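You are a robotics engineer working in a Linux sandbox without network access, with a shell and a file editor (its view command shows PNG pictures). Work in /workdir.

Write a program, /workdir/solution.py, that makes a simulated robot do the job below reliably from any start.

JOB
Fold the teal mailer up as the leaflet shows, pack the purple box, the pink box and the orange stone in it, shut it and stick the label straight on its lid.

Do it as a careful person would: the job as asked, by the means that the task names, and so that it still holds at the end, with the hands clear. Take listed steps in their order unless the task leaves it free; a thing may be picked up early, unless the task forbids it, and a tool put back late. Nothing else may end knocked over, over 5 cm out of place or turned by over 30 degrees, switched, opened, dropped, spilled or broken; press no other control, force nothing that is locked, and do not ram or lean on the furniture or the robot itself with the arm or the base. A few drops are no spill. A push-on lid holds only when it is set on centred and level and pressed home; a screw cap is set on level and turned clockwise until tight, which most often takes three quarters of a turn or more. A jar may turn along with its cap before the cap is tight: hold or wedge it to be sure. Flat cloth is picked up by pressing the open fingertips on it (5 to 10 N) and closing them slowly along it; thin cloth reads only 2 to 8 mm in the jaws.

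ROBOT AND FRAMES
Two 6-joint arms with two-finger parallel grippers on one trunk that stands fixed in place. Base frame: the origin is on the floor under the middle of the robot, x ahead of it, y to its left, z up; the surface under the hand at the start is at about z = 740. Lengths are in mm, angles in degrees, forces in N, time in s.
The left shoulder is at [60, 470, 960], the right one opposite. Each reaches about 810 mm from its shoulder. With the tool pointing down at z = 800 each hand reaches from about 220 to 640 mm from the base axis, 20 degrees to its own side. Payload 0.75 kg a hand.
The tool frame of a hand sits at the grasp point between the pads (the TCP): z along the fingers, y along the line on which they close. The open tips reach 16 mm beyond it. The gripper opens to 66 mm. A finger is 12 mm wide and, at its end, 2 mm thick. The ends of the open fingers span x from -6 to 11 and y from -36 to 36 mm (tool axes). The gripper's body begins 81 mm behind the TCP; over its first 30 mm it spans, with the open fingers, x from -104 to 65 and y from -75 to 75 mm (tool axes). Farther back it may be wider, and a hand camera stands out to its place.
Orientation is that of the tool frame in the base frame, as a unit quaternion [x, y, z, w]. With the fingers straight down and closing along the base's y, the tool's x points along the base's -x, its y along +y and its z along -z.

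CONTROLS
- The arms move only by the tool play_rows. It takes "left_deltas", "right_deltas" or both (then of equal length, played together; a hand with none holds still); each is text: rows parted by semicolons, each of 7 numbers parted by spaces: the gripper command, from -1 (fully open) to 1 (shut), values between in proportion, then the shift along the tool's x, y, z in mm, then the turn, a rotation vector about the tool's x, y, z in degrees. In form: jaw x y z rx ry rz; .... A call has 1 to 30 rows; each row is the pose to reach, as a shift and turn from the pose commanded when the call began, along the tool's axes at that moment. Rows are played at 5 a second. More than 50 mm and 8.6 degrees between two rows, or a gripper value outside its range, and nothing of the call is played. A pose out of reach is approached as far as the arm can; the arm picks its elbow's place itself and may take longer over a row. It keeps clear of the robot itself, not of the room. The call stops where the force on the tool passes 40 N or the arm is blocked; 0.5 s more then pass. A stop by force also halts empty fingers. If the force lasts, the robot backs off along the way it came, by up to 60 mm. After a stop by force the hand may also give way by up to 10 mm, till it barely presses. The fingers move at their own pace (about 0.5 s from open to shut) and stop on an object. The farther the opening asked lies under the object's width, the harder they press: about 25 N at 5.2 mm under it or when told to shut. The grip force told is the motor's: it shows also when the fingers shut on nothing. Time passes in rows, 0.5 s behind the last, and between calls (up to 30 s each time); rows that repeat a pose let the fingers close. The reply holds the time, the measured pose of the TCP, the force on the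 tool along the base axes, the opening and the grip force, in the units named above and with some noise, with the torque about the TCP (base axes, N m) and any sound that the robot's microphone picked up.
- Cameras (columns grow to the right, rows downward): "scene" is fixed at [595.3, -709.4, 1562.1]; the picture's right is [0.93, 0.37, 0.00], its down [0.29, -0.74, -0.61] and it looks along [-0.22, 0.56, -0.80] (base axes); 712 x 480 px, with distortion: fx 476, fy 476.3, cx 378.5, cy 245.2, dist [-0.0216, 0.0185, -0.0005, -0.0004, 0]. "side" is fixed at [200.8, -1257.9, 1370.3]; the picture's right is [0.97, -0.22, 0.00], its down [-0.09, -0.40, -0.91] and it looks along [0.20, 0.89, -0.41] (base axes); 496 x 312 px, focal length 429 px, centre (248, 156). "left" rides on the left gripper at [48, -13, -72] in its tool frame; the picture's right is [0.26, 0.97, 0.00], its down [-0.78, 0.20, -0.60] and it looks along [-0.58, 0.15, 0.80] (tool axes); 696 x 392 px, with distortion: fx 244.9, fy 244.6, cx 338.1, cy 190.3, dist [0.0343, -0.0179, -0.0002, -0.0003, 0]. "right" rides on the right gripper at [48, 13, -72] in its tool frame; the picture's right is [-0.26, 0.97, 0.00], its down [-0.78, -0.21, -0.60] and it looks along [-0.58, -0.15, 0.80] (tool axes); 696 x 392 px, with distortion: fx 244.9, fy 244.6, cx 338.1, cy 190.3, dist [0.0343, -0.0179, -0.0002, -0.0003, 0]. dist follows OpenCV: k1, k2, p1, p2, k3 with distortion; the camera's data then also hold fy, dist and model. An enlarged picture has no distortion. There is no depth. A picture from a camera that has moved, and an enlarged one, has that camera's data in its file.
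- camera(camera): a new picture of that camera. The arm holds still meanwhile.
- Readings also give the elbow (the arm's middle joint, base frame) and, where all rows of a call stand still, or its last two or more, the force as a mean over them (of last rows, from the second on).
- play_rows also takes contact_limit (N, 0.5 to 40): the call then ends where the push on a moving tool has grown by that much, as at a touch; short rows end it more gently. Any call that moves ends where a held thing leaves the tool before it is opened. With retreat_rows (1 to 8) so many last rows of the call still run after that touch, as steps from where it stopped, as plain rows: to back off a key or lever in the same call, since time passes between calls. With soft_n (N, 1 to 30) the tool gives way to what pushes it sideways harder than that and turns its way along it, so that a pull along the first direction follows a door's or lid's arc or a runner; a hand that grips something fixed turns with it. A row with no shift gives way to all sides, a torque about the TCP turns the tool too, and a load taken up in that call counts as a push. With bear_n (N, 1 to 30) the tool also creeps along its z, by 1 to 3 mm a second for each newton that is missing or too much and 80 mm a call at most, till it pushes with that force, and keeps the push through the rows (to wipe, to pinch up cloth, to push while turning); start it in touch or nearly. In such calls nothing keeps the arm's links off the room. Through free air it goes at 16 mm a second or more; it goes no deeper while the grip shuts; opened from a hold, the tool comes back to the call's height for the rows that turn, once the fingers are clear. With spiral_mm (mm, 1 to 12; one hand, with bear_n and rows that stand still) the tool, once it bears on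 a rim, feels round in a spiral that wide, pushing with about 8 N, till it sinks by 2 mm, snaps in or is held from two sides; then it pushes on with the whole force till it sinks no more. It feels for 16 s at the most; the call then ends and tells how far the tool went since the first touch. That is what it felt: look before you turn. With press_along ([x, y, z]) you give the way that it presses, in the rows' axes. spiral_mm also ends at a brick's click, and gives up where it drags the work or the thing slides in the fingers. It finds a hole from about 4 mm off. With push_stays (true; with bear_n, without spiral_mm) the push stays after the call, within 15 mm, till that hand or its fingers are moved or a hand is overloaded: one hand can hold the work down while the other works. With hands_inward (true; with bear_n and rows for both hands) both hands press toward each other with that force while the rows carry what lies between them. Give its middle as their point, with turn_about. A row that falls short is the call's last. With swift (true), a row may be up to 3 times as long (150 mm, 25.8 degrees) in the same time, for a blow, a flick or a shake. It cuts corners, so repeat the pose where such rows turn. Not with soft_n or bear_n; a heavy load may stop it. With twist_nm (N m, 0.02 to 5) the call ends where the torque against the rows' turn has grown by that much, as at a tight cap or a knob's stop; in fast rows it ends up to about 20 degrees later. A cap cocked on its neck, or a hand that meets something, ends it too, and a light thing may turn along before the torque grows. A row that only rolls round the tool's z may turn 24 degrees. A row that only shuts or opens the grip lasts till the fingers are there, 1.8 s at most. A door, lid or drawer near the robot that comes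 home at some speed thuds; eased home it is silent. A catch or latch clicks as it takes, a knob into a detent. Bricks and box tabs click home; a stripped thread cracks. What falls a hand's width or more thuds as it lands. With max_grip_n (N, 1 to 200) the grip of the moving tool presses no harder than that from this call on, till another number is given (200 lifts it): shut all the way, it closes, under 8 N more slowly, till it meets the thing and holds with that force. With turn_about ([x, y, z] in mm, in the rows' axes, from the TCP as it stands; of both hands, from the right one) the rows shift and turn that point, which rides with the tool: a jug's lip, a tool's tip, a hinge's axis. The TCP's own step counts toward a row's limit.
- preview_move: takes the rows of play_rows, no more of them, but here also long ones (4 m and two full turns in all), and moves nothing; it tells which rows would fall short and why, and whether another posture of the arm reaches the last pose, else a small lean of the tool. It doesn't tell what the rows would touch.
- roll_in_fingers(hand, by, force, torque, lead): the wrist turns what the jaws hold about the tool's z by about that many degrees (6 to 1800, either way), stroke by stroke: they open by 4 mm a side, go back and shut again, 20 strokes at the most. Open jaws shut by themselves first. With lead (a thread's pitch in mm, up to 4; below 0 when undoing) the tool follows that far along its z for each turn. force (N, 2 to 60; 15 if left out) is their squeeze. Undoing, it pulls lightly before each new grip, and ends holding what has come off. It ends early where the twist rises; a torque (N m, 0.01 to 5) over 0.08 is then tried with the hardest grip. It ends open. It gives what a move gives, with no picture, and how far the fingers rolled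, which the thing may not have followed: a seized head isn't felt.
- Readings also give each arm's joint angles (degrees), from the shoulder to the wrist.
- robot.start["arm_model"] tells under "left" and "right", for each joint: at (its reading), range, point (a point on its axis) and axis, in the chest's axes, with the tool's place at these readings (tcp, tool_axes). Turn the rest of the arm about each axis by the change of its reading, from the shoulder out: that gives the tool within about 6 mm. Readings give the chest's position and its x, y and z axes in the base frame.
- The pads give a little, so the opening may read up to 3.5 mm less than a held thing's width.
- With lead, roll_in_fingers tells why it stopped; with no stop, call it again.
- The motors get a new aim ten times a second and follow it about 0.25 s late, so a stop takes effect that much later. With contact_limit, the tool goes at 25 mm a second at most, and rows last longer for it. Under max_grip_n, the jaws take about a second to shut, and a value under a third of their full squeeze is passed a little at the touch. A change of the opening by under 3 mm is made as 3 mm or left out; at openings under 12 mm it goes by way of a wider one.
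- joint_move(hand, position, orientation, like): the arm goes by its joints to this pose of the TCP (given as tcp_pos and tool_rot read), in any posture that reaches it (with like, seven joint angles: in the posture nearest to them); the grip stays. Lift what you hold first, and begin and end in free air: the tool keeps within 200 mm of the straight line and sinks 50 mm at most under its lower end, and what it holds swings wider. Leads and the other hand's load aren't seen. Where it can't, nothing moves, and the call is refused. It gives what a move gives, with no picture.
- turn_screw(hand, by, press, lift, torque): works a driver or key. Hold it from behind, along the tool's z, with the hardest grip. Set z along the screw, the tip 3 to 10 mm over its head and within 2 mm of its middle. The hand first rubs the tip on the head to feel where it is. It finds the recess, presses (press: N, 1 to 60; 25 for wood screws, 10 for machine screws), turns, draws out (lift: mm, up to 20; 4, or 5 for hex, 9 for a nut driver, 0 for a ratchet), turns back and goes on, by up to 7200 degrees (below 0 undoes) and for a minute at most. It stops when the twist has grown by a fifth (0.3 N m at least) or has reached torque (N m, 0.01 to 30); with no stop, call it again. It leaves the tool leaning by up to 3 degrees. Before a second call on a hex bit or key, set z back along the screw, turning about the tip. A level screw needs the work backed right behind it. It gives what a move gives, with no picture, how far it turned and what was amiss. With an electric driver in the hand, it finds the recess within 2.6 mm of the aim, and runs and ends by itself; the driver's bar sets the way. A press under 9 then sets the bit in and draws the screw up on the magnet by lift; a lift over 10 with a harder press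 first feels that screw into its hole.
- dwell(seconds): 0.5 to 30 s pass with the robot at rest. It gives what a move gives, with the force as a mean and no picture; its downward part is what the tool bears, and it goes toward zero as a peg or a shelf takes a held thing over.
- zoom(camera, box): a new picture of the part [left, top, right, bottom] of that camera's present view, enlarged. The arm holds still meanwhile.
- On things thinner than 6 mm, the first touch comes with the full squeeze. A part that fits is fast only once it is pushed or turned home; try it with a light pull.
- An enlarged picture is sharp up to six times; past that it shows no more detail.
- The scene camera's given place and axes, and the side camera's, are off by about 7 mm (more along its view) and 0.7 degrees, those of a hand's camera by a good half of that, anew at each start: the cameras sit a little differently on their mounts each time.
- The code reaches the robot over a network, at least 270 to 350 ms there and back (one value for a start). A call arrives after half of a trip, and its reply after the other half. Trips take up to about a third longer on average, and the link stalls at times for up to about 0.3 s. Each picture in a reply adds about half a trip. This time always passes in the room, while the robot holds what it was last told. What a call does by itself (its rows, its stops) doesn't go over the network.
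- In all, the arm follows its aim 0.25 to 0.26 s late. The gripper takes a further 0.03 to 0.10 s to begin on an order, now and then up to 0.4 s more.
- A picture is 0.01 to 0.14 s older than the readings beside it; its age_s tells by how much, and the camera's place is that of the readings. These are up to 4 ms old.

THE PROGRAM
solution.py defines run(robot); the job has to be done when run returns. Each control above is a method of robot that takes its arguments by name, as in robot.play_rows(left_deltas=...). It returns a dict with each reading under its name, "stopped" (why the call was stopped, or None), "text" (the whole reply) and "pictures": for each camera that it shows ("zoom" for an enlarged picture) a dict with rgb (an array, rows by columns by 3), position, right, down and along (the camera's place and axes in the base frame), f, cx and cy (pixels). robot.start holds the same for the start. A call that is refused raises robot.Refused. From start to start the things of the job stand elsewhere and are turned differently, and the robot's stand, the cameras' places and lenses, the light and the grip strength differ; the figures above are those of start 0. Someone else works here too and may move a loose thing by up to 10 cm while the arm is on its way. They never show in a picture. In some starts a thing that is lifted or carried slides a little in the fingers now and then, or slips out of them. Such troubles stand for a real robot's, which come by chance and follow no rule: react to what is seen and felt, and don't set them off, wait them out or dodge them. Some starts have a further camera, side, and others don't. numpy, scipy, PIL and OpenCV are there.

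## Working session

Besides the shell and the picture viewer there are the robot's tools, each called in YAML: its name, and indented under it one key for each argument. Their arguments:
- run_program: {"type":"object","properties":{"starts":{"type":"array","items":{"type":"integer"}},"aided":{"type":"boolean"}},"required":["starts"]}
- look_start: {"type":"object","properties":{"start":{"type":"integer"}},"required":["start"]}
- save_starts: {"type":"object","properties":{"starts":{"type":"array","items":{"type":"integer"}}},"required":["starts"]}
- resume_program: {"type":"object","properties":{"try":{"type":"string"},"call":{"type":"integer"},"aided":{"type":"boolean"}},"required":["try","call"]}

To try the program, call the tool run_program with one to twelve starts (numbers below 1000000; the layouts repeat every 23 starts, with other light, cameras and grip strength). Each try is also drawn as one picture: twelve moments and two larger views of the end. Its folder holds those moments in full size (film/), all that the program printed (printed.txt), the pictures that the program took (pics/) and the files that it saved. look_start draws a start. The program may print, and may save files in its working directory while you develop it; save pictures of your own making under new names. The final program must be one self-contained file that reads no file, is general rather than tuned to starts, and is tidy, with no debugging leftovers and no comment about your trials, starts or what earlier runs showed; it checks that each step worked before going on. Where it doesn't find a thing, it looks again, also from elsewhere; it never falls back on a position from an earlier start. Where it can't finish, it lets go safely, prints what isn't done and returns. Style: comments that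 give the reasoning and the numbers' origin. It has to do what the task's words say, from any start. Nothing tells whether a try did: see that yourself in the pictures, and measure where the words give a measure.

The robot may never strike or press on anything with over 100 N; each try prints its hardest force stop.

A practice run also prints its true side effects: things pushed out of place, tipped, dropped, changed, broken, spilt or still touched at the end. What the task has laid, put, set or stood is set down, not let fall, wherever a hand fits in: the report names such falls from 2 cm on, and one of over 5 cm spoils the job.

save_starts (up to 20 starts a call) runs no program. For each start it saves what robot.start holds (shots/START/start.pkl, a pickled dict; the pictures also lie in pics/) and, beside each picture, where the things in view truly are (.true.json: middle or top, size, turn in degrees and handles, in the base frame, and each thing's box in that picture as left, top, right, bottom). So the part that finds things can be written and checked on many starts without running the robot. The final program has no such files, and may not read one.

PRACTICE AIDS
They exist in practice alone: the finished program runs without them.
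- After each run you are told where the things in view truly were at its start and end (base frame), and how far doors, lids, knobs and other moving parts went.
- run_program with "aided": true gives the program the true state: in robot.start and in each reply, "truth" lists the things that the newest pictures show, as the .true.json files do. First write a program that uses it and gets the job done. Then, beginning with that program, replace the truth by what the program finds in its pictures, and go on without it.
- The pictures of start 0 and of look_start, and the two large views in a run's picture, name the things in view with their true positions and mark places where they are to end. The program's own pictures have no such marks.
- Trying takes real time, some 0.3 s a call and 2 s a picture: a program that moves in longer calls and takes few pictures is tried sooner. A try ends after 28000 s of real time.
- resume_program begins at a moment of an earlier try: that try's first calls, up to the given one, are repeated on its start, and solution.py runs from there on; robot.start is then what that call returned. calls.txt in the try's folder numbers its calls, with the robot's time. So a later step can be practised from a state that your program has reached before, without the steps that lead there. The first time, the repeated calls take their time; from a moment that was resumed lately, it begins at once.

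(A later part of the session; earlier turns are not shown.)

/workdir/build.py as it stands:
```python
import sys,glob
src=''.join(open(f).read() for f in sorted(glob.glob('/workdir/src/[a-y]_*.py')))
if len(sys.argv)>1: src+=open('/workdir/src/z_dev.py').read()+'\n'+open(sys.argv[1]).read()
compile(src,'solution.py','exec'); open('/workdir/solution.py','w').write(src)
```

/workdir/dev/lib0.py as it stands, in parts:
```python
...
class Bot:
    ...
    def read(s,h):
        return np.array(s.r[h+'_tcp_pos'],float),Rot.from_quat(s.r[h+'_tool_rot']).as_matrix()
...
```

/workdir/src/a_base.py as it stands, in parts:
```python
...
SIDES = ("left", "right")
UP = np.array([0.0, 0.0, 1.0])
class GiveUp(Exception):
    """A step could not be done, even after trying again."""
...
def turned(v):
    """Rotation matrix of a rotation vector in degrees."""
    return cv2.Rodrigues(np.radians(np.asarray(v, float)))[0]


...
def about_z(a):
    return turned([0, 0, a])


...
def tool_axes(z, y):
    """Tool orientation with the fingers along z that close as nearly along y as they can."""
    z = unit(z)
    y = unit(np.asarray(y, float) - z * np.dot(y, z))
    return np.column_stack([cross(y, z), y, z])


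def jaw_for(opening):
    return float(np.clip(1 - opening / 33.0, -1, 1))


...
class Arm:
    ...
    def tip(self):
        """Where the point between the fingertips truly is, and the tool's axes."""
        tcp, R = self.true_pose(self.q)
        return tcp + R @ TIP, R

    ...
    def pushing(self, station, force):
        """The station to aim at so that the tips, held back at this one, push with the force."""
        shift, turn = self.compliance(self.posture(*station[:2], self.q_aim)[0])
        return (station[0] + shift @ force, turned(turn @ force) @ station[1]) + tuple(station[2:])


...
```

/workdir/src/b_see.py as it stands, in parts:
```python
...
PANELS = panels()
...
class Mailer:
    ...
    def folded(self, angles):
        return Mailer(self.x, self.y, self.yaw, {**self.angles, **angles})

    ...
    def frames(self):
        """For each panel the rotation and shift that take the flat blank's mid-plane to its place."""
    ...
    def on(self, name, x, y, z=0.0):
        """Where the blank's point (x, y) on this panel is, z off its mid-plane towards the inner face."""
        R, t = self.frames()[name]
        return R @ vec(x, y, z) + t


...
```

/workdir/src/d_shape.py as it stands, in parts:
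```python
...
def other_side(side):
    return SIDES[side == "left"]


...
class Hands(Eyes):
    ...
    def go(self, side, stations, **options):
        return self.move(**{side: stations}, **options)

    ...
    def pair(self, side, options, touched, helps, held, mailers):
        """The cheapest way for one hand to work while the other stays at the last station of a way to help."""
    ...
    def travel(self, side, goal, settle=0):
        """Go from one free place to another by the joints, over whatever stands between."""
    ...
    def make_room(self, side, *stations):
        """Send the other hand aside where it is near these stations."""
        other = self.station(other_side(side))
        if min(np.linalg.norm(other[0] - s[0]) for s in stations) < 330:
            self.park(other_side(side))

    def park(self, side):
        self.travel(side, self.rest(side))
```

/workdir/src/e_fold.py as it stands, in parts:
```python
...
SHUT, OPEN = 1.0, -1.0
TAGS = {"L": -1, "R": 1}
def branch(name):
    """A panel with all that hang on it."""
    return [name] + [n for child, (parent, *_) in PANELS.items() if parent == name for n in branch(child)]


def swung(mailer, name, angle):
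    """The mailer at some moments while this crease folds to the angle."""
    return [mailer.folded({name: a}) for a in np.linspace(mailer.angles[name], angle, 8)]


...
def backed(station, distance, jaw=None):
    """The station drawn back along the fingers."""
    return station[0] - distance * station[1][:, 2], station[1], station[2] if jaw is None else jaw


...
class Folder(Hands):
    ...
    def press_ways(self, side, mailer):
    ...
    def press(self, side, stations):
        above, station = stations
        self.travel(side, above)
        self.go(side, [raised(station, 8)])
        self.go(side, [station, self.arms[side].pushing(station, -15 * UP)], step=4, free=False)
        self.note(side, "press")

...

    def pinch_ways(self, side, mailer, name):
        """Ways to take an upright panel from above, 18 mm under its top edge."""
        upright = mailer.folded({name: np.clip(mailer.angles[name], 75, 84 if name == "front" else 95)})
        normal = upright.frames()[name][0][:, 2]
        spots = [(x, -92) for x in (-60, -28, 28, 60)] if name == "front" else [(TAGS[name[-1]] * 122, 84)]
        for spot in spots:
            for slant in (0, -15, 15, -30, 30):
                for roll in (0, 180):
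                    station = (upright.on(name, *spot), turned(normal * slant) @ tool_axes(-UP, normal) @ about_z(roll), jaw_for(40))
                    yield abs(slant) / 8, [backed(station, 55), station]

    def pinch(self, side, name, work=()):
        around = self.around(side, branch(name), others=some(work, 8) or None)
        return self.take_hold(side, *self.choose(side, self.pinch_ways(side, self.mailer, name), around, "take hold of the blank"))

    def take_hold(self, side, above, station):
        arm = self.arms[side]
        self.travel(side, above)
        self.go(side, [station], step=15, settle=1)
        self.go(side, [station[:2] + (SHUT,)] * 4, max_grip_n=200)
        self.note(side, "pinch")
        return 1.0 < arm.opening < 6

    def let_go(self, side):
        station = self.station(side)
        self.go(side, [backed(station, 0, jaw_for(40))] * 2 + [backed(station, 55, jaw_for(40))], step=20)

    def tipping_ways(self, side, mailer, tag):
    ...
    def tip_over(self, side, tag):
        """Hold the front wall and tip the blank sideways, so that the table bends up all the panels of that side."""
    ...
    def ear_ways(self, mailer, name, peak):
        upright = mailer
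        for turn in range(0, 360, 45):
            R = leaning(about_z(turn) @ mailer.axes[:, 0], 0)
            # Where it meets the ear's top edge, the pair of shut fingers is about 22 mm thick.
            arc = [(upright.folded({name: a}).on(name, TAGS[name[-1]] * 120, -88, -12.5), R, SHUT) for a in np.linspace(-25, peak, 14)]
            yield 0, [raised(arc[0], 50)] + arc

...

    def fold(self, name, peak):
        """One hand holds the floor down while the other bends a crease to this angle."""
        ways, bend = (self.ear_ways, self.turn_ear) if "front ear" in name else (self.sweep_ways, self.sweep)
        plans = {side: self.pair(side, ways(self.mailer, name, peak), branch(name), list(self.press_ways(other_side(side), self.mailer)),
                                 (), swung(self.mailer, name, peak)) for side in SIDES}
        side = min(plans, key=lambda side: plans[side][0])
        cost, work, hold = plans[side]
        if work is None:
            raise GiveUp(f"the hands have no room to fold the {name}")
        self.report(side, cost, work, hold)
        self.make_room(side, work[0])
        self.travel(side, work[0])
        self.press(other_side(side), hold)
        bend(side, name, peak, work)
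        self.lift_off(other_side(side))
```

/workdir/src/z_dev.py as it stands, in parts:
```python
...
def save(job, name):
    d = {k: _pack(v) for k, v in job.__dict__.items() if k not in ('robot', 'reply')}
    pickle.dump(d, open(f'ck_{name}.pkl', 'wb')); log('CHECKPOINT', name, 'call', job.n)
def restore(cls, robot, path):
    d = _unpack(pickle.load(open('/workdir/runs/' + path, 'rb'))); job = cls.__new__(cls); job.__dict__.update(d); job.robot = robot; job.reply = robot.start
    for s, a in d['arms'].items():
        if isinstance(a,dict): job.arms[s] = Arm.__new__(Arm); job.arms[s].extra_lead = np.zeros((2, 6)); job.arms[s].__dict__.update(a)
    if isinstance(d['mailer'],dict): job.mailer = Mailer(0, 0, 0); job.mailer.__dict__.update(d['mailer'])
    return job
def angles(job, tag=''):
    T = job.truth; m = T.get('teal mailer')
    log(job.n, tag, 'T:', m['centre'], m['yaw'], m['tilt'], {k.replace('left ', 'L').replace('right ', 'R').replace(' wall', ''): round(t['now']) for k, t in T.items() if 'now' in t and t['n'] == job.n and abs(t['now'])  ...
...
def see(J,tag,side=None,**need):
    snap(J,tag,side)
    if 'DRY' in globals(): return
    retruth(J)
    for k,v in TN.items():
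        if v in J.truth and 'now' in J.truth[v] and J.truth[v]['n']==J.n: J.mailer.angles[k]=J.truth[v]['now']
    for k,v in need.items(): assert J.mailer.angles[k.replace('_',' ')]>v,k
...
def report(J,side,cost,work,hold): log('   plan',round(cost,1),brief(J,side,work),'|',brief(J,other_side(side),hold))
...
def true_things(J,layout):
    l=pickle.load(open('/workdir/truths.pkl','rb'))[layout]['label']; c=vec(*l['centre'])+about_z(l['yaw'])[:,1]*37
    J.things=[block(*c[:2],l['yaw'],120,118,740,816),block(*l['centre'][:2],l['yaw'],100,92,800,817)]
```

View /workdir/m.png

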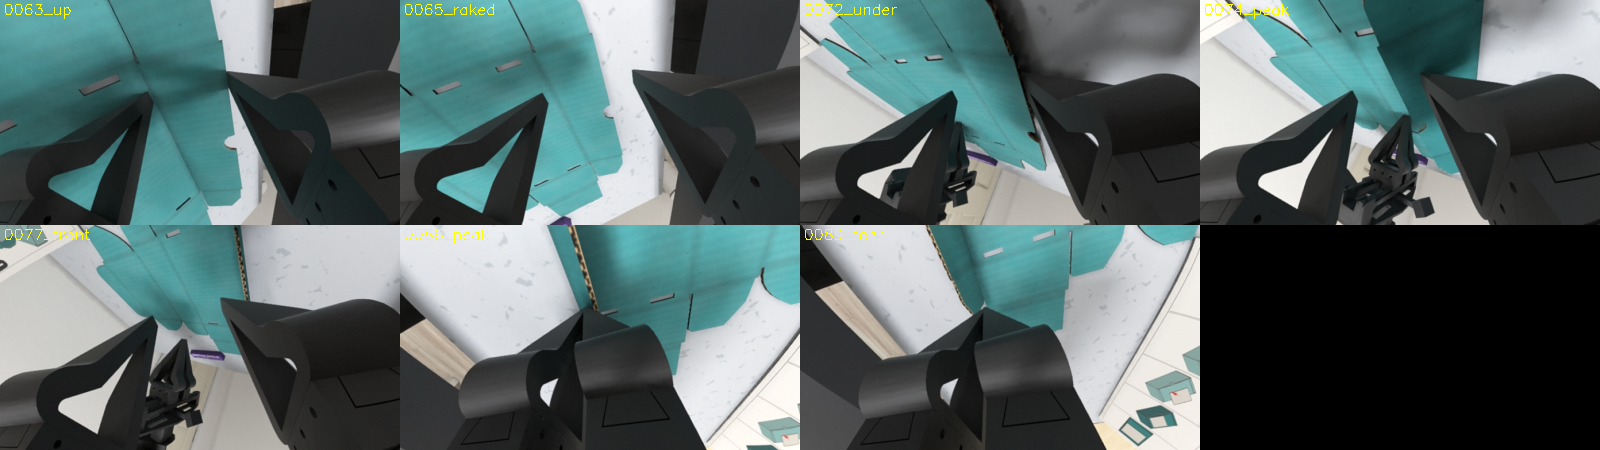

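```bash
cd /workdir; python3 - <<'E'
s=open('src/e_fold.py').read()
a=s.index('    def fold(self, name, peak):')
s=s[:a]+'''    def fold(self, name, peak):
        """One hand holds the blank while the other bends a crease to this angle."""
        ways, bend = (self.ear_ways, self.turn_ear) if "front ear" in name else (self.sweep_ways, self.sweep)
        by_wall = name != "front" and self.mailer.angles["front"] > 60
        plans = {}
        for side in SIDES:
            helps = self.pinch_ways(other_side(side), self.mailer, "front") if by_wall else self.press_ways(other_side(side), self.mailer)
            plans[side] = self.pair(side, ways(self.mailer, name, peak), branch(name), list(helps),
                                    ("front",) * by_wall, swung(self.mailer, name, peak))
        side = min(plans, key=lambda side: plans[side][0])
        cost, work, hold = plans[side]
        if work is None:
            raise GiveUp(f"the hands have no room to fold the {name}")
        self.report(side, cost, work, hold)
        self.make_room(side, work[0])
        self.travel(side, work[0])
        if by_wall:
            self.take_hold(other_side(side), *hold)
        else:
            self.press(other_side(side), hold)
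        bend(side, name, peak, work)
        (self.let_go if by_wall else self.lift_off)(other_side(side))
'''
open('src/e_fold.py','w').write(s)
E
cat > x.py <<'E'
def run(robot):
    J=restore(Folder,robot,'047_start22/ck_front.pkl'); true_things(J,22)
    for side,tag in (('right','R'),('left','L')):
        J.fold('front ear '+tag,160); see(J,'fear',side,**{'front_ear_'+tag:60})
    save(J,'fears')
    for side,tag in (('left','L'),('right','R')):
        J.park(other_side(side)); J.tip_over(side,tag); 
        J.mailer=J.mailer.folded({n+tag:22 for n in ('outer ','back ear ','wing ')}); see(J,'tipped')
    save(J,'tipped')
    for side,tag in (('right','R'),('left','L')):
        J.fold('back ear '+tag,162); see(J,'ear',side,**{'back_ear_'+tag:60})
    J.park('left'); J.park('right'); see(J,'free')
    save(J,'flat')
E
python3 build.py x.py && time python3 dry.py 22 -v | grep -v ' A \[' | cut -c1-250
```

```text
dry run ok
   plan 16.7 r room 81 at [112. -84.  30.] z [0.0, 0.0, -1.0] x [-1.0, 0.0, 0.0] | l room 88 at [-60. -62.  40.] z [0.25, -0.01, -0.97] x [1.0, -0.1, 0.3]
   plan 23.7 l room 68 at [-112.  -84.   30.] z [0.0, 0.0, -1.0] x [1.0, -0.0, 0.0] | r room 91 at [ 60. -62.  40.] z [-0.25, -0.01, -0.97] x [-1.0, -0.1, 0.3]
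CHECKPOINT fears call 100
   plan tip the blank l room 48 at [-28. -62.  40.] z [0.0, 0.0, -1.0] x [-1.0, 0.0, 0.0] gap 46 n 10
   plan tip the blank r room 60 at [ 28. -62.  40.] z [0.0, 0.0, -1.0] x [1.0, 0.0, 0.0] gap 46 n 10
CHECKPOINT tipped call 118
   plan 3.1 r room 49 at [119.  75.  22.] z [-0.5, -0.0, -0.87] x [0.0, -1.0, -0.0] | l room 65 at [-28. -62.  40.] z [0.0, 0.0, -1.0] x [-1.0, 0.0, 0.0]
   plan 3.3 l room 54 at [-119.   75.   22.] z [0.5, 0.0, -0.87] x [0.0, -1.0, 0.0] | r room 69 at [ 28. -62.  40.] z [0.0, 0.0, -1.0] x [1.0, 0.0, 0.0]
CHECKPOINT flat call 146

real	0m2.315s
user	0m2.447s
sys	0m0.064s
```

resume_program:
  try: "runs/047_start22"
  call: 77
  aided: true

```text
start 22: the program crashed; ended at 208 s after 13 calls; force stops 0; side effects: none; picture: runs/048_start22/film.png
truly, at the start (base frame, mm): teal mailer middle [352.0, -22.0, 741.0], turned -92.0 degrees; purple box middle [481.0, 242.0, 748.0], turned -166.0 degrees; teal mailer inside top [356.0, -22.0, 743.0], turned -92.0 degrees; pink box middle [259.0, -388.0, 748.0], turned -93.0 degrees; orange stone middle [404.0, -512.0, 749.0], turned -100.0 degrees; label middle [342.0, -363.0, 815.0], turned -90.0 degrees; label feeder middle [379.0, -364.0, 777.0], turned -90.0 degrees; teal mailer right inner wall middle [347.0, -209.0, 741.0], turned to 0.0 degrees (shut 90.0, open 0.0); teal mailer front wall middle [271.0, -20.0, 741.0], turned to -0.0 degrees (shut 90.0, open 0.0); teal mailer right wall top middle [348.0, -177.0, 741.0], turned to 0.0 degrees (shut 90.0, open 0.0); teal mailer left front ear middle [275.0, 93.0, 741.0], turned to -0.0 degrees (shut 90.0, open 0.0); teal mailer left outer wall middle [355.0, 100.0, 741.0], turned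 to -0.0 degrees (shut 90.0, open 0.0); teal mailer right outer wall middle [349.0, -145.0, 741.0], turned to -0.0 degrees (shut 90.0, open 0.0); teal mailer left wall top middle [356.0, 133.0, 741.0], turned to 0.0 degrees (shut 90.0, open 0.0); teal mailer right front ear middle [269.0, -133.0, 741.0], turned to -0.0 degrees (shut 90.0, open 0.0); teal mailer back wall middle [434.0, -24.0, 741.0], turned to -0.0 degrees (shut 90.0, open 0.0)
truly, at the end (base frame, mm): teal mailer middle [385.0, -6.0, 742.0], turned -89.0 degrees; purple box middle [481.0, 242.0, 748.0], turned -166.0 degrees; teal mailer inside top [389.0, -6.0, 743.0], turned -89.0 degrees; pink box middle [259.0, -388.0, 748.0], turned -93.0 degrees; orange stone middle [404.0, -512.0, 749.0], turned -100.0 degrees; label middle [342.0, -363.0, 815.0], turned -90.0 degrees; teal mailer right front ear middle [344.0, -112.0, 772.0], turned to 47.1 degrees (shut 90.0, open 0.0); teal mailer left front ear middle [321.0, 106.0, 768.0], turned to -9.7 degrees (shut 90.0, open 0.0); teal mailer right outer wall middle [387.0, -128.0, 742.0], turned to 0.0 degrees (shut 90.0, open 0.0); teal mailer front wall middle [326.0, -7.0, 770.0], turned to 76.6 degrees (shut 90.0, open 0.0); teal mailer right wall top middle [387.0, -161.0, 742.0], turned to -0.0 degrees (shut 90.0, open 0.0); teal mailer left outer wall middle [383.0, 117.0, 742.0], turned to 0.4 degrees (shut 90.0, open 0.0); teal mailer right inner wall middle [388.0, -192.0, 742.0], turned to -0.0 degrees (shut 90.0, open 0.0); teal mailer left wall top middle [383.0, 149.0, 742.0], turned to 0.0 degrees (shut 90.0, open 0.0); teal mailer right back ear middle [467.0, -117.0, 742.0], turned to 0.0 degrees (shut 90.0, open 0.0); teal mailer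 left inner wall middle [382.0, 181.0, 742.0], turned to -0.0 degrees (shut 90.0, open 0.0)
truly, parts that move: teal mailer right inner wall turns from 90 (shut) to 0 (open) degrees: 0 at the start, 0 to 0 on the way, -0 at the end; teal mailer front wall turns from 90 (shut) to 0 (open) degrees: -0 at the start, -0 to 145.2 on the way, 76.6 at the end; teal mailer right wall top turns from 90 (shut) to 0 (open) degrees: 0 at the start, 0 to 0 on the way, -0 at the end; teal mailer left front ear turns from 90 (shut) to 0 (open) degrees: -0 at the start, -21.8 to -0 on the way, -9.7 at the end; teal mailer left outer wall turns from 90 (shut) to 0 (open) degrees: -0 at the start, -0 to 0.5 on the way, 0.4 at the end; teal mailer right outer wall turns from 90 (shut) to 0 (open) degrees: -0 at the start, -0 to 0.1 on the way, 0 at the end; teal mailer left wall top turns from 90 (shut) to 0 (open) degrees: 0 at the start, 0 to 0 on the way, 0 at the end; teal mailer right front ear turns from 90 (shut) to 0 (open) degrees: -0 at the start, -21.8 to 88.5 on the way, 47.1 at the end
Traceback (most recent call last):
  File "solution.py", line 1336, in run
    J.fold('front ear '+tag,160); see(J,'fear',side,**{'front_ear_'+tag:60})
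                                  ~~~^^^^^^^^^^^^^^^^^^^^^^^^^^^^^^^^^^^^^^^
  File "solution.py", line 1317, in see
    for k,v in need.items(): assert J.mailer.angles[k.replace('_',' ')]>v,k
                                    ^^^^^^^^^^^^^^^^^^^^^^^^^^^^^^^^^^^^^
AssertionError: front_ear_R
```

```bash
cd /workdir; W=220 ./L 2 696
```

```text
/workdir/runs/048_start22
   plan 16.7 r room 81 at [112. -84.  30.] z [0.0, 0.0, -1.0] x [-1.0, 0.0, 0.0] | l room 88 at [-60. -62.  40.] z [0.25, -0.01, -0.97] x [1.0, -0.1, 0.3]
84 pinch A [-58.9 -62.3  39.5] B [-58.8 -60.3  39.5] aimz 39.8 F [-3.2 -1.7  0.7] o 2.0 29.0 other 3
86 peak A [ 94.3 -17.9  40.8] B [ 94.3 -17.9  40.8] aimz 41.1 F [20.1 -5.9  7.6] o 0.0 21.7 other 11
87 peak T: [404.0, 12.0, 742.0] -81.0 0 {'Rfront ear': 88, 'Lfront ear': -10, 'front': 92}
90 fear T: [385.0, -6.0, 742.0] -89.0 0 {'Rfront ear': 47, 'Lfront ear': -10, 'front': 77}
                                  ~~~^^^^^^^^^^^^^^^^^^^^^^^^^^^^^^^^^^^^^^^
  File "solution.py", line 1317, in see
    for k,v in need.items(): assert J.mailer.angles[k.replace('_',' ')]>v,k
                                    ^^^^^^^^^^^^^^^^^^^^^^^^^^^^^^^^^^^^^
AssertionError: front_ear_R
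```

View /workdir/m.png

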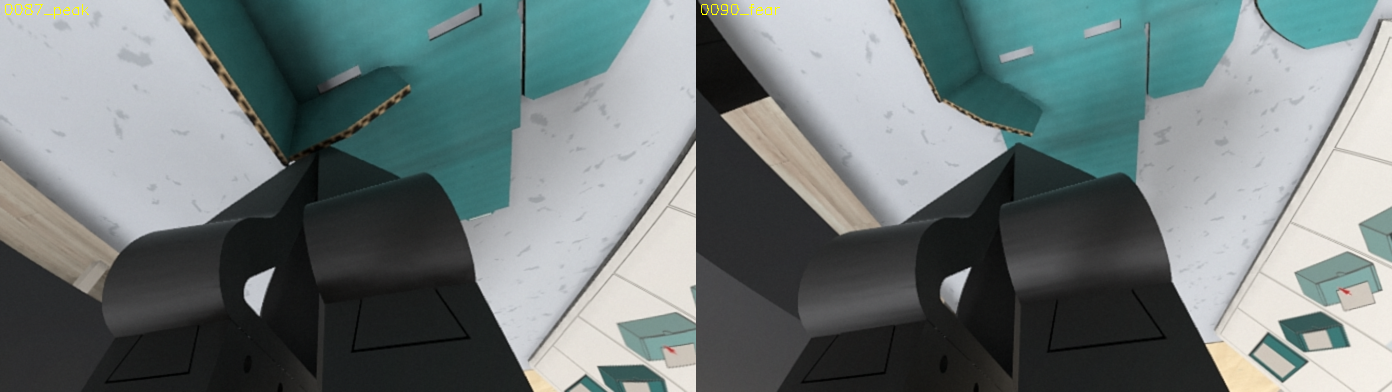

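```bash
cd /workdir; python3 - <<'E'
s=open('src/e_fold.py').read()
a=s.index('    def pinch_ways(');b=s.index('    def pinch(self')
s=s[:a]+'''    def pinch_ways(self, side, mailer, name):
        """Ways to take an upright panel from above, 18 mm under its top edge, with the pads in its plane."""
        upright = mailer.folded({name: np.clip(mailer.angles[name], 72, 80 if name == "front" else 95)})
        Q = upright.frames()[name][0]
        normal, down = Q[:, 2], -Q @ PANELS[name][2]
        spots = [(x, -92) for x in (-60, -28, 28, 60)] if name == "front" else [(TAGS[name[-1]] * 122, 84)]
        for spot in spots:
            for slant in (0, -15, 15, -30, 30):
                for roll in (0, 180):
                    station = (upright.on(name, *spot), turned(normal * slant) @ tool_axes(down, normal) @ about_z(roll), jaw_for(40))
                    yield abs(slant) / 8, [backed(station, 55), station]

'''+s[b:]
open('src/e_fold.py','w').write(s)
E
python3 build.py x.py && time python3 dry.py 22 -v | grep -v ' A \[' | cut -c1-250
```

```text
dry run ok
   plan 12.4 r room 81 at [112. -84.  30.] z [0.0, 0.0, -1.0] x [-1.0, 0.0, 0.0] | l room 42 at [-60. -62.  40.] z [0.26, 0.23, -0.94] x [1.0, -0.1, 0.3]
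   plan 21.4 l room 68 at [-112.  -84.   30.] z [0.0, 0.0, -1.0] x [1.0, -0.0, 0.0] | r room 46 at [ 60. -62.  40.] z [-0.26, 0.23, -0.94] x [-1.0, -0.1, 0.3]
CHECKPOINT fears call 100
   plan tip the blank l room 31 at [-28. -62.  40.] z [-0.26, 0.23, -0.94] x [-1.0, -0.1, 0.3] gap 46 n 10
   plan tip the blank r room 36 at [ 28. -62.  40.] z [0.26, 0.23, -0.94] x [1.0, -0.1, 0.3] gap 46 n 10
CHECKPOINT tipped call 119
   plan 2.9 r room 49 at [119.  75.  22.] z [-0.5, -0.0, -0.87] x [0.0, -1.0, -0.0] | l room 75 at [-28. -62.  40.] z [0.0, 0.24, -0.97] x [-1.0, -0.0, 0.0]
   plan 3.1 l room 54 at [-119.   75.   22.] z [0.5, 0.0, -0.87] x [0.0, -1.0, 0.0] | r room 81 at [ 28. -62.  40.] z [0.0, 0.24, -0.97] x [1.0, 0.0, 0.0]
CHECKPOINT flat call 147

real	0m2.475s
user	0m2.513s
sys	0m0.120s
```

resume_program:
  try: "runs/047_start22"
  call: 77
  aided: true

```text
start 22: the program crashed; ended at 207 s after 12 calls; force stops 0; side effects: none; picture: runs/049_start22/film.png
truly, at the start (base frame, mm): teal mailer middle [352.0, -22.0, 741.0], turned -92.0 degrees; purple box middle [481.0, 242.0, 748.0], turned -166.0 degrees; teal mailer inside top [356.0, -22.0, 743.0], turned -92.0 degrees; pink box middle [259.0, -388.0, 748.0], turned -93.0 degrees; orange stone middle [404.0, -512.0, 749.0], turned -100.0 degrees; label middle [342.0, -363.0, 815.0], turned -90.0 degrees; label feeder middle [379.0, -364.0, 777.0], turned -90.0 degrees; teal mailer right inner wall middle [347.0, -209.0, 741.0], turned to 0.0 degrees (shut 90.0, open 0.0); teal mailer front wall middle [271.0, -20.0, 741.0], turned to -0.0 degrees (shut 90.0, open 0.0); teal mailer right wall top middle [348.0, -177.0, 741.0], turned to 0.0 degrees (shut 90.0, open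 0.0); teal mailer left front ear middle [275.0, 93.0, 741.0], turned to -0.0 degrees (shut 90.0, open 0.0); teal mailer left outer wall middle [355.0, 100.0, 741.0], turned to -0.0 degrees (shut 90.0, open 0.0); teal mailer right outer wall middle [349.0, -145.0, 741.0], turned to -0.0 degrees (shut 90.0, open 0.0); teal mailer left wall top middle [356.0, 133.0, 741.0], turned to 0.0 degrees (shut 90.0, open 0.0); teal mailer right front ear middle [269.0, -133.0, 741.0], turned to -0.0 degrees (shut 90.0, open 0.0); teal mailer back wall middle [434.0, -24.0, 741.0], turned to -0.0 degrees (shut 90.0, open 0.0)
truly, at the end (base frame, mm): teal mailer middle [401.0, 1.0, 742.0], turned -84.0 degrees; purple box middle [481.0, 245.0, 748.0], turned -168.0 degrees; teal mailer inside top [405.0, 2.0, 743.0], turned -84.0 degrees; pink box middle [259.0, -388.0, 748.0], turned -93.0 degrees; orange stone middle [404.0, -512.0, 749.0], turned -100.0 degrees; label middle [342.0, -363.0, 815.0], turned -90.0 degrees; teal mailer right front ear middle [369.0, -108.0, 772.0], turned to 45.7 degrees (shut 90.0, open 0.0); teal mailer left front ear middle [327.0, 107.0, 767.0], turned to -9.7 degrees (shut 90.0, open 0.0); teal mailer front wall middle [342.0, -5.0, 769.0], turned to 75.3 degrees (shut 90.0, open 0.0); teal mailer right outer wall middle [414.0, -121.0, 742.0], turned to 0.3 degrees (shut 90.0, open 0.0); teal mailer right wall top middle [417.0, -153.0, 742.0], turned to 0.0 degrees (shut 90.0, open 0.0); teal mailer left outer wall middle [389.0, 123.0, 742.0], turned to 0.4 degrees (shut 90.0, open 0.0); teal mailer right inner wall middle [420.0, -184.0, 742.0], turned to -0.0 degrees (shut 90.0, open 0.0); teal mailer left wall top middle [386.0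, 155.0, 742.0], turned to 0.0 degrees (shut 90.0, open 0.0); teal mailer left inner wall middle [383.0, 187.0, 742.0], turned to -0.0 degrees (shut 90.0, open 0.0); teal mailer right back ear middle [492.0, -103.0, 742.0], turned to 0.3 degrees (shut 90.0, open 0.0)
truly, parts that move: teal mailer right inner wall turns from 90 (shut) to 0 (open) degrees: 0 at the start, 0 to 0 on the way, -0 at the end; teal mailer front wall turns from 90 (shut) to 0 (open) degrees: -0 at the start, -0 to 77.7 on the way, 75.3 at the end; teal mailer right wall top turns from 90 (shut) to 0 (open) degrees: 0 at the start, 0 to 0 on the way, 0 at the end; teal mailer left front ear turns from 90 (shut) to 0 (open) degrees: -0 at the start, -9.7 to -0 on the way, -9.7 at the end; teal mailer left outer wall turns from 90 (shut) to 0 (open) degrees: -0 at the start, -0 to 0.8 on the way, 0.4 at the end; teal mailer right outer wall turns from 90 (shut) to 0 (open) degrees: -0 at the start, -0 to 0.3 on the way, 0.3 at the end; teal mailer left wall top turns from 90 (shut) to 0 (open) degrees: 0 at the start, 0 to 0 on the way, 0 at the end; teal mailer right front ear turns from 90 (shut) to 0 (open) degrees: -0 at the start, -9.7 to 85.8 on the way, 45.7 at the end
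Traceback (most recent call last):
  File "solution.py", line 1337, in run
    J.fold('front ear '+tag,160); see(J,'fear',side,**{'front_ear_'+tag:60})
                                  ~~~^^^^^^^^^^^^^^^^^^^^^^^^^^^^^^^^^^^^^^^
  File "solution.py", line 1318, in see
    for k,v in need.items(): assert J.mailer.angles[k.replace('_',' ')]>v,k
                                    ^^^^^^^^^^^^^^^^^^^^^^^^^^^^^^^^^^^^^
AssertionError: front_ear_R
```

```bash
cd /workdir; W=220 ./L 2 696
```

```text
/workdir/runs/049_start22
   plan 12.4 r room 81 at [112. -84.  30.] z [0.0, 0.0, -1.0] x [-1.0, 0.0, 0.0] | l room 42 at [-60. -62.  40.] z [0.26, 0.23, -0.94] x [1.0, -0.1, 0.3]
83 pinch A [-59.4 -63.3  38.4] B [-59.4 -61.4  38.8] aimz 39.8 F [-2.7 -2.9  1.6] o 2.0 29.1 other 3
85 peak A [ 93.8 -17.8  41.8] B [ 93.8 -17.8  41.8] aimz 41.1 F [21.7 -7.5 10.7] o 0.0 21.8 other 15
86 peak T: [415.0, 16.0, 742.0] -79.0 0 {'Rfront ear': 86, 'Lfront ear': -10, 'front': 78}
89 fear T: [401.0, 1.0, 742.0] -84.0 0 {'Rfront ear': 46, 'Lfront ear': -10, 'front': 75}
                                  ~~~^^^^^^^^^^^^^^^^^^^^^^^^^^^^^^^^^^^^^^^
  File "solution.py", line 1318, in see
    for k,v in need.items(): assert J.mailer.angles[k.replace('_',' ')]>v,k
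                                    ^^^^^^^^^^^^^^^^^^^^^^^^^^^^^^^^^^^^^
AssertionError: front_ear_R
```

View /workdir/m.png

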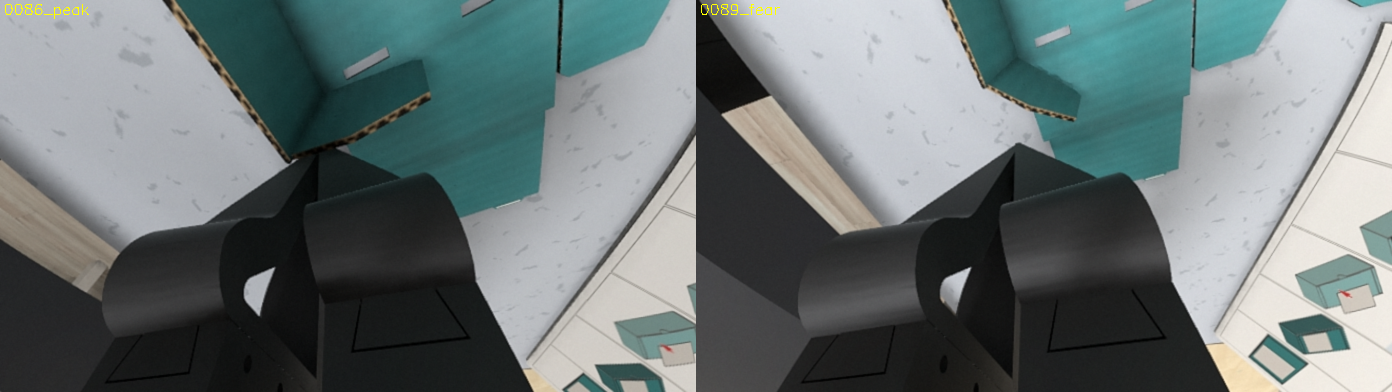

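```bash
cd /workdir; python3 - <<'E'
s=open('src/e_fold.py').read()
s=s.replace("TAGS[name[-1]] * 120, -88, -12.5)","TAGS[name[-1]] * 131, -82, -12)")
s=s.replace('''            self.take_hold(other_side(side), *hold)
''','''            self.take_hold(other_side(side), *hold)
            self.bear_down(other_side(side), 10)
''')
s=s.replace('''    def let_go(self, side):
        station = self.station(side)
        self.go(side, [backed(station, 0, jaw_for(40))] * 2 + [backed(station, 55, jaw_for(40))], step=20)
''','''    def bear_down(self, side, force):
        """The arms give 4 mm for each newton sideways, so a hand holds the blank by pressing it on the table."""
        arm = self.arms[side]
        self.go(side, [arm.pushing(arm.tip() + (arm.jaw,), -force * UP)], step=5, free=False)

    def let_go(self, side):
        station = self.arms[side].tip() + (SHUT,)
        self.go(side, [station] + [backed(station, 0, jaw_for(40))] * 2 + [backed(station, 55, jaw_for(40))], step=20)
''')
open('src/e_fold.py','w').write(s)
E
python3 build.py x.py && time python3 dry.py 22 -v | grep -v ' A \[' | cut -c1-250
```

```text
dry run ok
   plan 35.2 r room 73 at [122. -87.  23.] z [0.0, 0.0, -1.0] x [-1.0, 0.0, 0.0] | l room 42 at [-60. -62.  40.] z [0.26, 0.23, -0.94] x [1.0, -0.1, 0.3]
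   plan 35.2 l room 69 at [-122.  -87.   23.] z [0.0, 0.0, -1.0] x [1.0, -0.0, 0.0] | r room 46 at [ 60. -62.  40.] z [-0.26, 0.23, -0.94] x [-1.0, -0.1, 0.3]
CHECKPOINT fears call 102
   plan tip the blank l room 31 at [-28. -62.  40.] z [-0.26, 0.23, -0.94] x [-1.0, -0.1, 0.3] gap 46 n 10
   plan tip the blank r room 36 at [ 28. -62.  40.] z [0.26, 0.23, -0.94] x [1.0, -0.1, 0.3] gap 46 n 10
CHECKPOINT tipped call 121
   plan 2.9 r room 49 at [119.  75.  22.] z [-0.5, -0.0, -0.87] x [0.0, -1.0, -0.0] | l room 75 at [-28. -62.  40.] z [0.0, 0.24, -0.97] x [-1.0, -0.0, 0.0]
   plan 3.1 l room 54 at [-119.   75.   22.] z [0.5, 0.0, -0.87] x [0.0, -1.0, 0.0] | r room 81 at [ 28. -62.  40.] z [0.0, 0.24, -0.97] x [1.0, 0.0, 0.0]
CHECKPOINT flat call 151

real	0m2.838s
user	0m2.977s
sys	0m0.042s
```

resume_program:
  try: "runs/047_start22"
  call: 77
  aided: true

```text
start 22: the program crashed; ended at 370 s after 73 calls; force stops 0; side effects: none; picture: runs/050_start22/film.png
truly, at the start (base frame, mm): teal mailer middle [352.0, -22.0, 741.0], turned -92.0 degrees; purple box middle [481.0, 242.0, 748.0], turned -166.0 degrees; teal mailer inside top [356.0, -22.0, 743.0], turned -92.0 degrees; pink box middle [259.0, -388.0, 748.0], turned -93.0 degrees; orange stone middle [404.0, -512.0, 749.0], turned -100.0 degrees; label middle [342.0, -363.0, 815.0], turned -90.0 degrees; label feeder middle [379.0, -364.0, 777.0], turned -90.0 degrees; teal mailer right inner wall middle [347.0, -209.0, 741.0], turned to 0.0 degrees (shut 90.0, open 0.0); teal mailer front wall middle [271.0, -20.0, 741.0], turned to -0.0 degrees (shut 90.0, open 0.0); teal mailer right wall top middle [348.0, -177.0, 741.0], turned to 0.0 degrees (shut 90.0, open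 0.0); teal mailer left front ear middle [275.0, 93.0, 741.0], turned to -0.0 degrees (shut 90.0, open 0.0); teal mailer left outer wall middle [355.0, 100.0, 741.0], turned to -0.0 degrees (shut 90.0, open 0.0); teal mailer right outer wall middle [349.0, -145.0, 741.0], turned to -0.0 degrees (shut 90.0, open 0.0); teal mailer left wall top middle [356.0, 133.0, 741.0], turned to 0.0 degrees (shut 90.0, open 0.0); teal mailer right front ear middle [269.0, -133.0, 741.0], turned to -0.0 degrees (shut 90.0, open 0.0); teal mailer back wall middle [434.0, -24.0, 741.0], turned to -0.0 degrees (shut 90.0, open 0.0)
truly, at the end (base frame, mm): teal mailer middle [413.0, 1.0, 742.0], turned -84.0 degrees; purple box middle [489.0, 245.0, 748.0], turned -165.0 degrees; teal mailer inside top [416.0, 2.0, 743.0], turned -84.0 degrees; pink box middle [259.0, -388.0, 748.0], turned -93.0 degrees; orange stone middle [404.0, -512.0, 749.0], turned -100.0 degrees; label middle [342.0, -363.0, 815.0], turned -90.0 degrees; teal mailer front wall middle [351.0, -5.0, 769.0], turned to 70.4 degrees (shut 90.0, open 0.0); teal mailer left front ear middle [363.0, 90.0, 775.0], turned to 82.0 degrees (shut 90.0, open 0.0); teal mailer left back ear middle [481.0, 122.0, 741.0], turned to -0.0 degrees (shut 90.0, open 0.0); teal mailer left outer wall middle [400.0, 122.0, 748.0], turned to 12.9 degrees (shut 90.0, open 0.0); teal mailer back wall middle [494.0, 9.0, 741.0], turned to 0.0 degrees (shut 90.0, open 0.0); teal mailer right front ear middle [382.0, -95.0, 775.0], turned to 82.5 degrees (shut 90.0, open 0.0); teal mailer left wall top middle [397.0, 154.0, 755.0], turned to 1.2 degrees (shut 90.0, open 0.0); teal mailer left lid wing middle [563.0, 120.0, 742.0], turned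 to 0.9 degrees (shut 90.0, open 0.0); teal mailer left inner wall middle [394.0, 184.0, 764.0], turned to 1.2 degrees (shut 90.0, open 0.0); teal mailer lid middle [573.0, 18.0, 742.0], turned to 0.2 degrees (shut 90.0, open 0.0)
truly, parts that move: teal mailer right inner wall turns from 90 (shut) to 0 (open) degrees: 0 at the start, 0 to 1.3 on the way, 1.3 at the end; teal mailer front wall turns from 90 (shut) to 0 (open) degrees: -0 at the start, -0 to 79.1 on the way, 70.4 at the end; teal mailer right wall top turns from 90 (shut) to 0 (open) degrees: 0 at the start, 0 to 1.2 on the way, 1.2 at the end; teal mailer left front ear turns from 90 (shut) to 0 (open) degrees: -0 at the start, -9.7 to 153.6 on the way, 82 at the end; teal mailer left outer wall turns from 90 (shut) to 0 (open) degrees: -0 at the start, -0 to 33.1 on the way, 12.9 at the end; teal mailer right outer wall turns from 90 (shut) to 0 (open) degrees: -0 at the start, -0 to 43 on the way, 18.2 at the end; teal mailer left wall top turns from 90 (shut) to 0 (open) degrees: 0 at the start, 0 to 1.3 on the way, 1.2 at the end; teal mailer right front ear turns from 90 (shut) to 0 (open) degrees: -0 at the start, -9.7 to 154.6 on the way, 82.5 at the end
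Traceback (most recent call last):
  File "solution.py", line 1350, in run
    J.fold('back ear '+tag,162); see(J,'ear',side,**{'back_ear_'+tag:60})
                                 ~~~^^^^^^^^^^^^^^^^^^^^^^^^^^^^^^^^^^^^^
  File "solution.py", line 1324, in see
    for k,v in need.items(): assert J.mailer.angles[k.replace('_',' ')]>v,k
                                    ^^^^^^^^^^^^^^^^^^^^^^^^^^^^^^^^^^^^^
AssertionError: back_ear_L
```

```bash
cd /workdir; W=250 ./L 4 400
```

```text
/workdir/runs/050_start22
   plan 35.2 r room 73 at [122. -87.  23.] z [0.0, 0.0, -1.0] x [-1.0, 0.0, 0.0] | l room 42 at [-60. -62.  40.] z [0.26, 0.23, -0.94] x [1.0, -0.1, 0.3]
83 pinch A [-59.4 -62.6  38.8] B [-59.4 -60.7  39.3] aimz 39.8 F [-2.9 -1.6  1.1] o 2.0 28.6 other 3
86 peak A [ 58.1 -30.6  36.6] B [ 58.1 -30.6  36.6] aimz 36.0 F [ 5.6 -4.   1.6] o 0.0 21.4 other 13
87 peak T: [398.0, 1.0, 742.0] -84.0 0 {'Rfront ear': 155, 'Lfront ear': -10, 'front': 74}
90 fear T: [398.0, 1.0, 742.0] -84.0 0 {'Rfront ear': 83, 'Lfront ear': -10, 'front': 74}
   plan 35.1 l room 55 at [-122.  -88.   22.] z [0.0, 0.0, -1.0] x [1.0, -0.0, 0.0] | r room 39 at [ 60. -64.  39.] z [-0.26, 0.27, -0.93] x [-1.0, -0.1, 0.2]
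95 pinch A [ 58.2 -62.7  39.8] B [ 58.2 -60.6  40.5] aimz 39.4 F [ 2.7 -1.3  1.8] o 2.2 28.9 other 4
98 peak A [-56.3 -34.6  37.4] B [-56.3 -34.6  37.4] aimz 36.8 F [-5.6 -3.7 -0.5] o 0.0 20.5 other 14
99 peak T: [402.0, 0.0, 742.0] -86.0 0 {'Rfront ear': 83, 'Lfront ear': 154, 'front': 72}
102 fear T: [402.0, 0.0, 742.0] -86.0 0 {'Rfront ear': 83, 'Lfront ear': 82, 'front': 72}
CHECKPOINT fears call 102
   plan tip the blank l room 32 at [-28. -65.  39.] z [-0.26, 0.3, -0.92] x [-1.0, -0.1, 0.2] gap 46 n 10
107 pinch A [-28.4 -66.3  38.1] B [-28.4 -64.2  38.8] aimz 39.0 F [ 0.4 -0.7  4.7] o 2.2 28.8 other 2
108 tipped A [-61.5 -64.9  73.9] B [-61.9 -62.6  74.5] aimz 70.4 F [ 4.9  2.8 -0.3] o 2.4 29.3 other 2
109 tipped T: [402.0, 20.0, 806.0] -88.0 37 {'Linner': 1, 'Rfront ear': 83, 'Lwall top': 1, 'Louter': 33, 'Lfront ear': 82, 'front': 78, 'Lback ear': 13}
112 tipped T: [403.0, -2.0, 742.0] -85.0 0 {'Linner': 1, 'Rfront ear': 83, 'Lwall top': 1, 'Louter': 13, 'Lfront ear': 82, 'front': 71, 'Lback ear': 1}
   plan tip the blank r room 27 at [ 60. -65.  39.] z [0.5, 0.27, -0.82] x [0.9, -0.2, 0.5] gap 46 n 10
117 pinch A [ 58.5 -64.1  41.3] B [ 58.5 -61.8  42.1] aimz 39.0 F [-5.3  3.2 -0.3] o 2.4 29.0 other 2
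118 tipped A [ 95.9 -63.5  56.3] B [ 96.4 -61.2  56.8] aimz 51.1 F [-3.4  3.4  0.7] o 2.4 28.9 other 1
119 tipped T: [408.0, -33.0, 817.0] -82.0 46 {'Router': 43, 'Rfront ear': 82, 'Lwall top': 1, 'Rback ear': 20, 'Louter': 13, 'Lfront ear': 82, 'front': 79}
122 tipped T: [407.0, -2.0, 742.0] -85.0 0 {'Rinner': 1, 'Rwall top': 1, 'Router': 18, 'Rfront ear': 82, 'Lwall top': 1, 'Rback ear': 7, 'Louter': 13, 'Lfront ear': 82, 'front': 71}
CHECKPOINT tipped call 122
   plan 13.5 r room 36 at [126.  75.  16.] z [-0.5, 0.0, -0.87] x [0.0, -1.0, -0.0] | l room 72 at [-28. -65.  39.] z [-0.0, 0.31, -0.95] x [-1.0, -0.0, -0.0]
127 pinch A [-28.  -65.3  38.9] B [-27.9 -63.2  39.6] aimz 39.0 F [-5.5 -2.   0.7] o 2.2 28.9 other 2
130 under A [138.3  76.7   3.4] B [94.3 77.2 28.7] aimz 16.4 F [ 4.6 -5.5  1.9] o 50.8 0.6 other 15
131 under T: [408.0, -2.0, 742.0] -85.0 0 {'Rinner': 1, 'Rwall top': 1, 'Router': 18, 'Rfront ear': 82, 'Rback ear': 7, 'Louter': 13, 'Lfront ear': 82, 'front': 70}
132 peak A [59.3 78.  15.6] B [15.6 78.  40.8] aimz 26.4 F [ 3.5 -5.   4. ] o 50.4 0.0 other 14
133 peak T: [410.0, 1.0, 742.0] -84.0 0 {'Rwall top': 1, 'Router': 18, 'Rfront ear': 82, 'Rback ear': 158, 'Louter': 13, 'Lfront ear': 82, 'front': 69}
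136 ear T: [409.0, 1.0, 742.0] -84.0 0 {'Rinner': 1, 'Rwall top': 1, 'Router': 18, 'Rfront ear': 82, 'Rback ear': 84, 'Louter': 13, 'Lfront ear': 82, 'front': 69}
   plan 13.0 l room 55 at [-129.   75.   16.] z [0.5, 0.0, -0.87] x [-0.0, -1.0, -0.0] | r room 55 at [-28. -65.  39.] z [-0.0, 0.31, -0.95] x [1.0, 0.0, 0.0]
141 pinch A [-28.5 -63.1  38.6] B [-28.5 -61.   39.3] aimz 39.0 F [ 0.9 -0.6  1.8] o 2.2 28.7 other 2
144 under A [-140.7   73.9    2.2] B [-96.9  74.5  27.8] aimz 16.4 F [-6.2 -4.7  2.4] o 50.8 1.4 other 17
145 under T: [412.0, 1.0, 742.0] -84.0 0 {'Linner': 1, 'Rfront ear': 82, 'Lwall top': 1, 'Louter': 13, 'Lfront ear': 82, 'front': 70}
146 peak A [-58.  73.  14.] B [-14.2  73.   39. ] aimz 26.4 F [-5.  -5.3  1.1] o 50.4 0.0 other 15
147 peak T: [412.0, 1.0, 742.0] -84.0 0 {'Rfront ear': 82, 'Lwall top': 1, 'Rback ear': 84, 'Louter': 13, 'Lfront ear': 82, 'front': 70}
150 ear T: [413.0, 1.0, 742.0] -84.0 0 {'Linner': 1, 'Rfront ear': 82, 'Lwall top': 1, 'Louter': 13, 'Lfront ear': 82, 'front': 70}
                                 ~~~^^^^^^^^^^^^^^^^^^^^^^^^^^^^^^^^^^^^^
  File "solution.py", line 1324, in see
    for k,v in need.items(): assert J.mailer.angles[k.replace('_',' ')]>v,k
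                                    ^^^^^^^^^^^^^^^^^^^^^^^^^^^^^^^^^^^^^
AssertionError: back_ear_L
```

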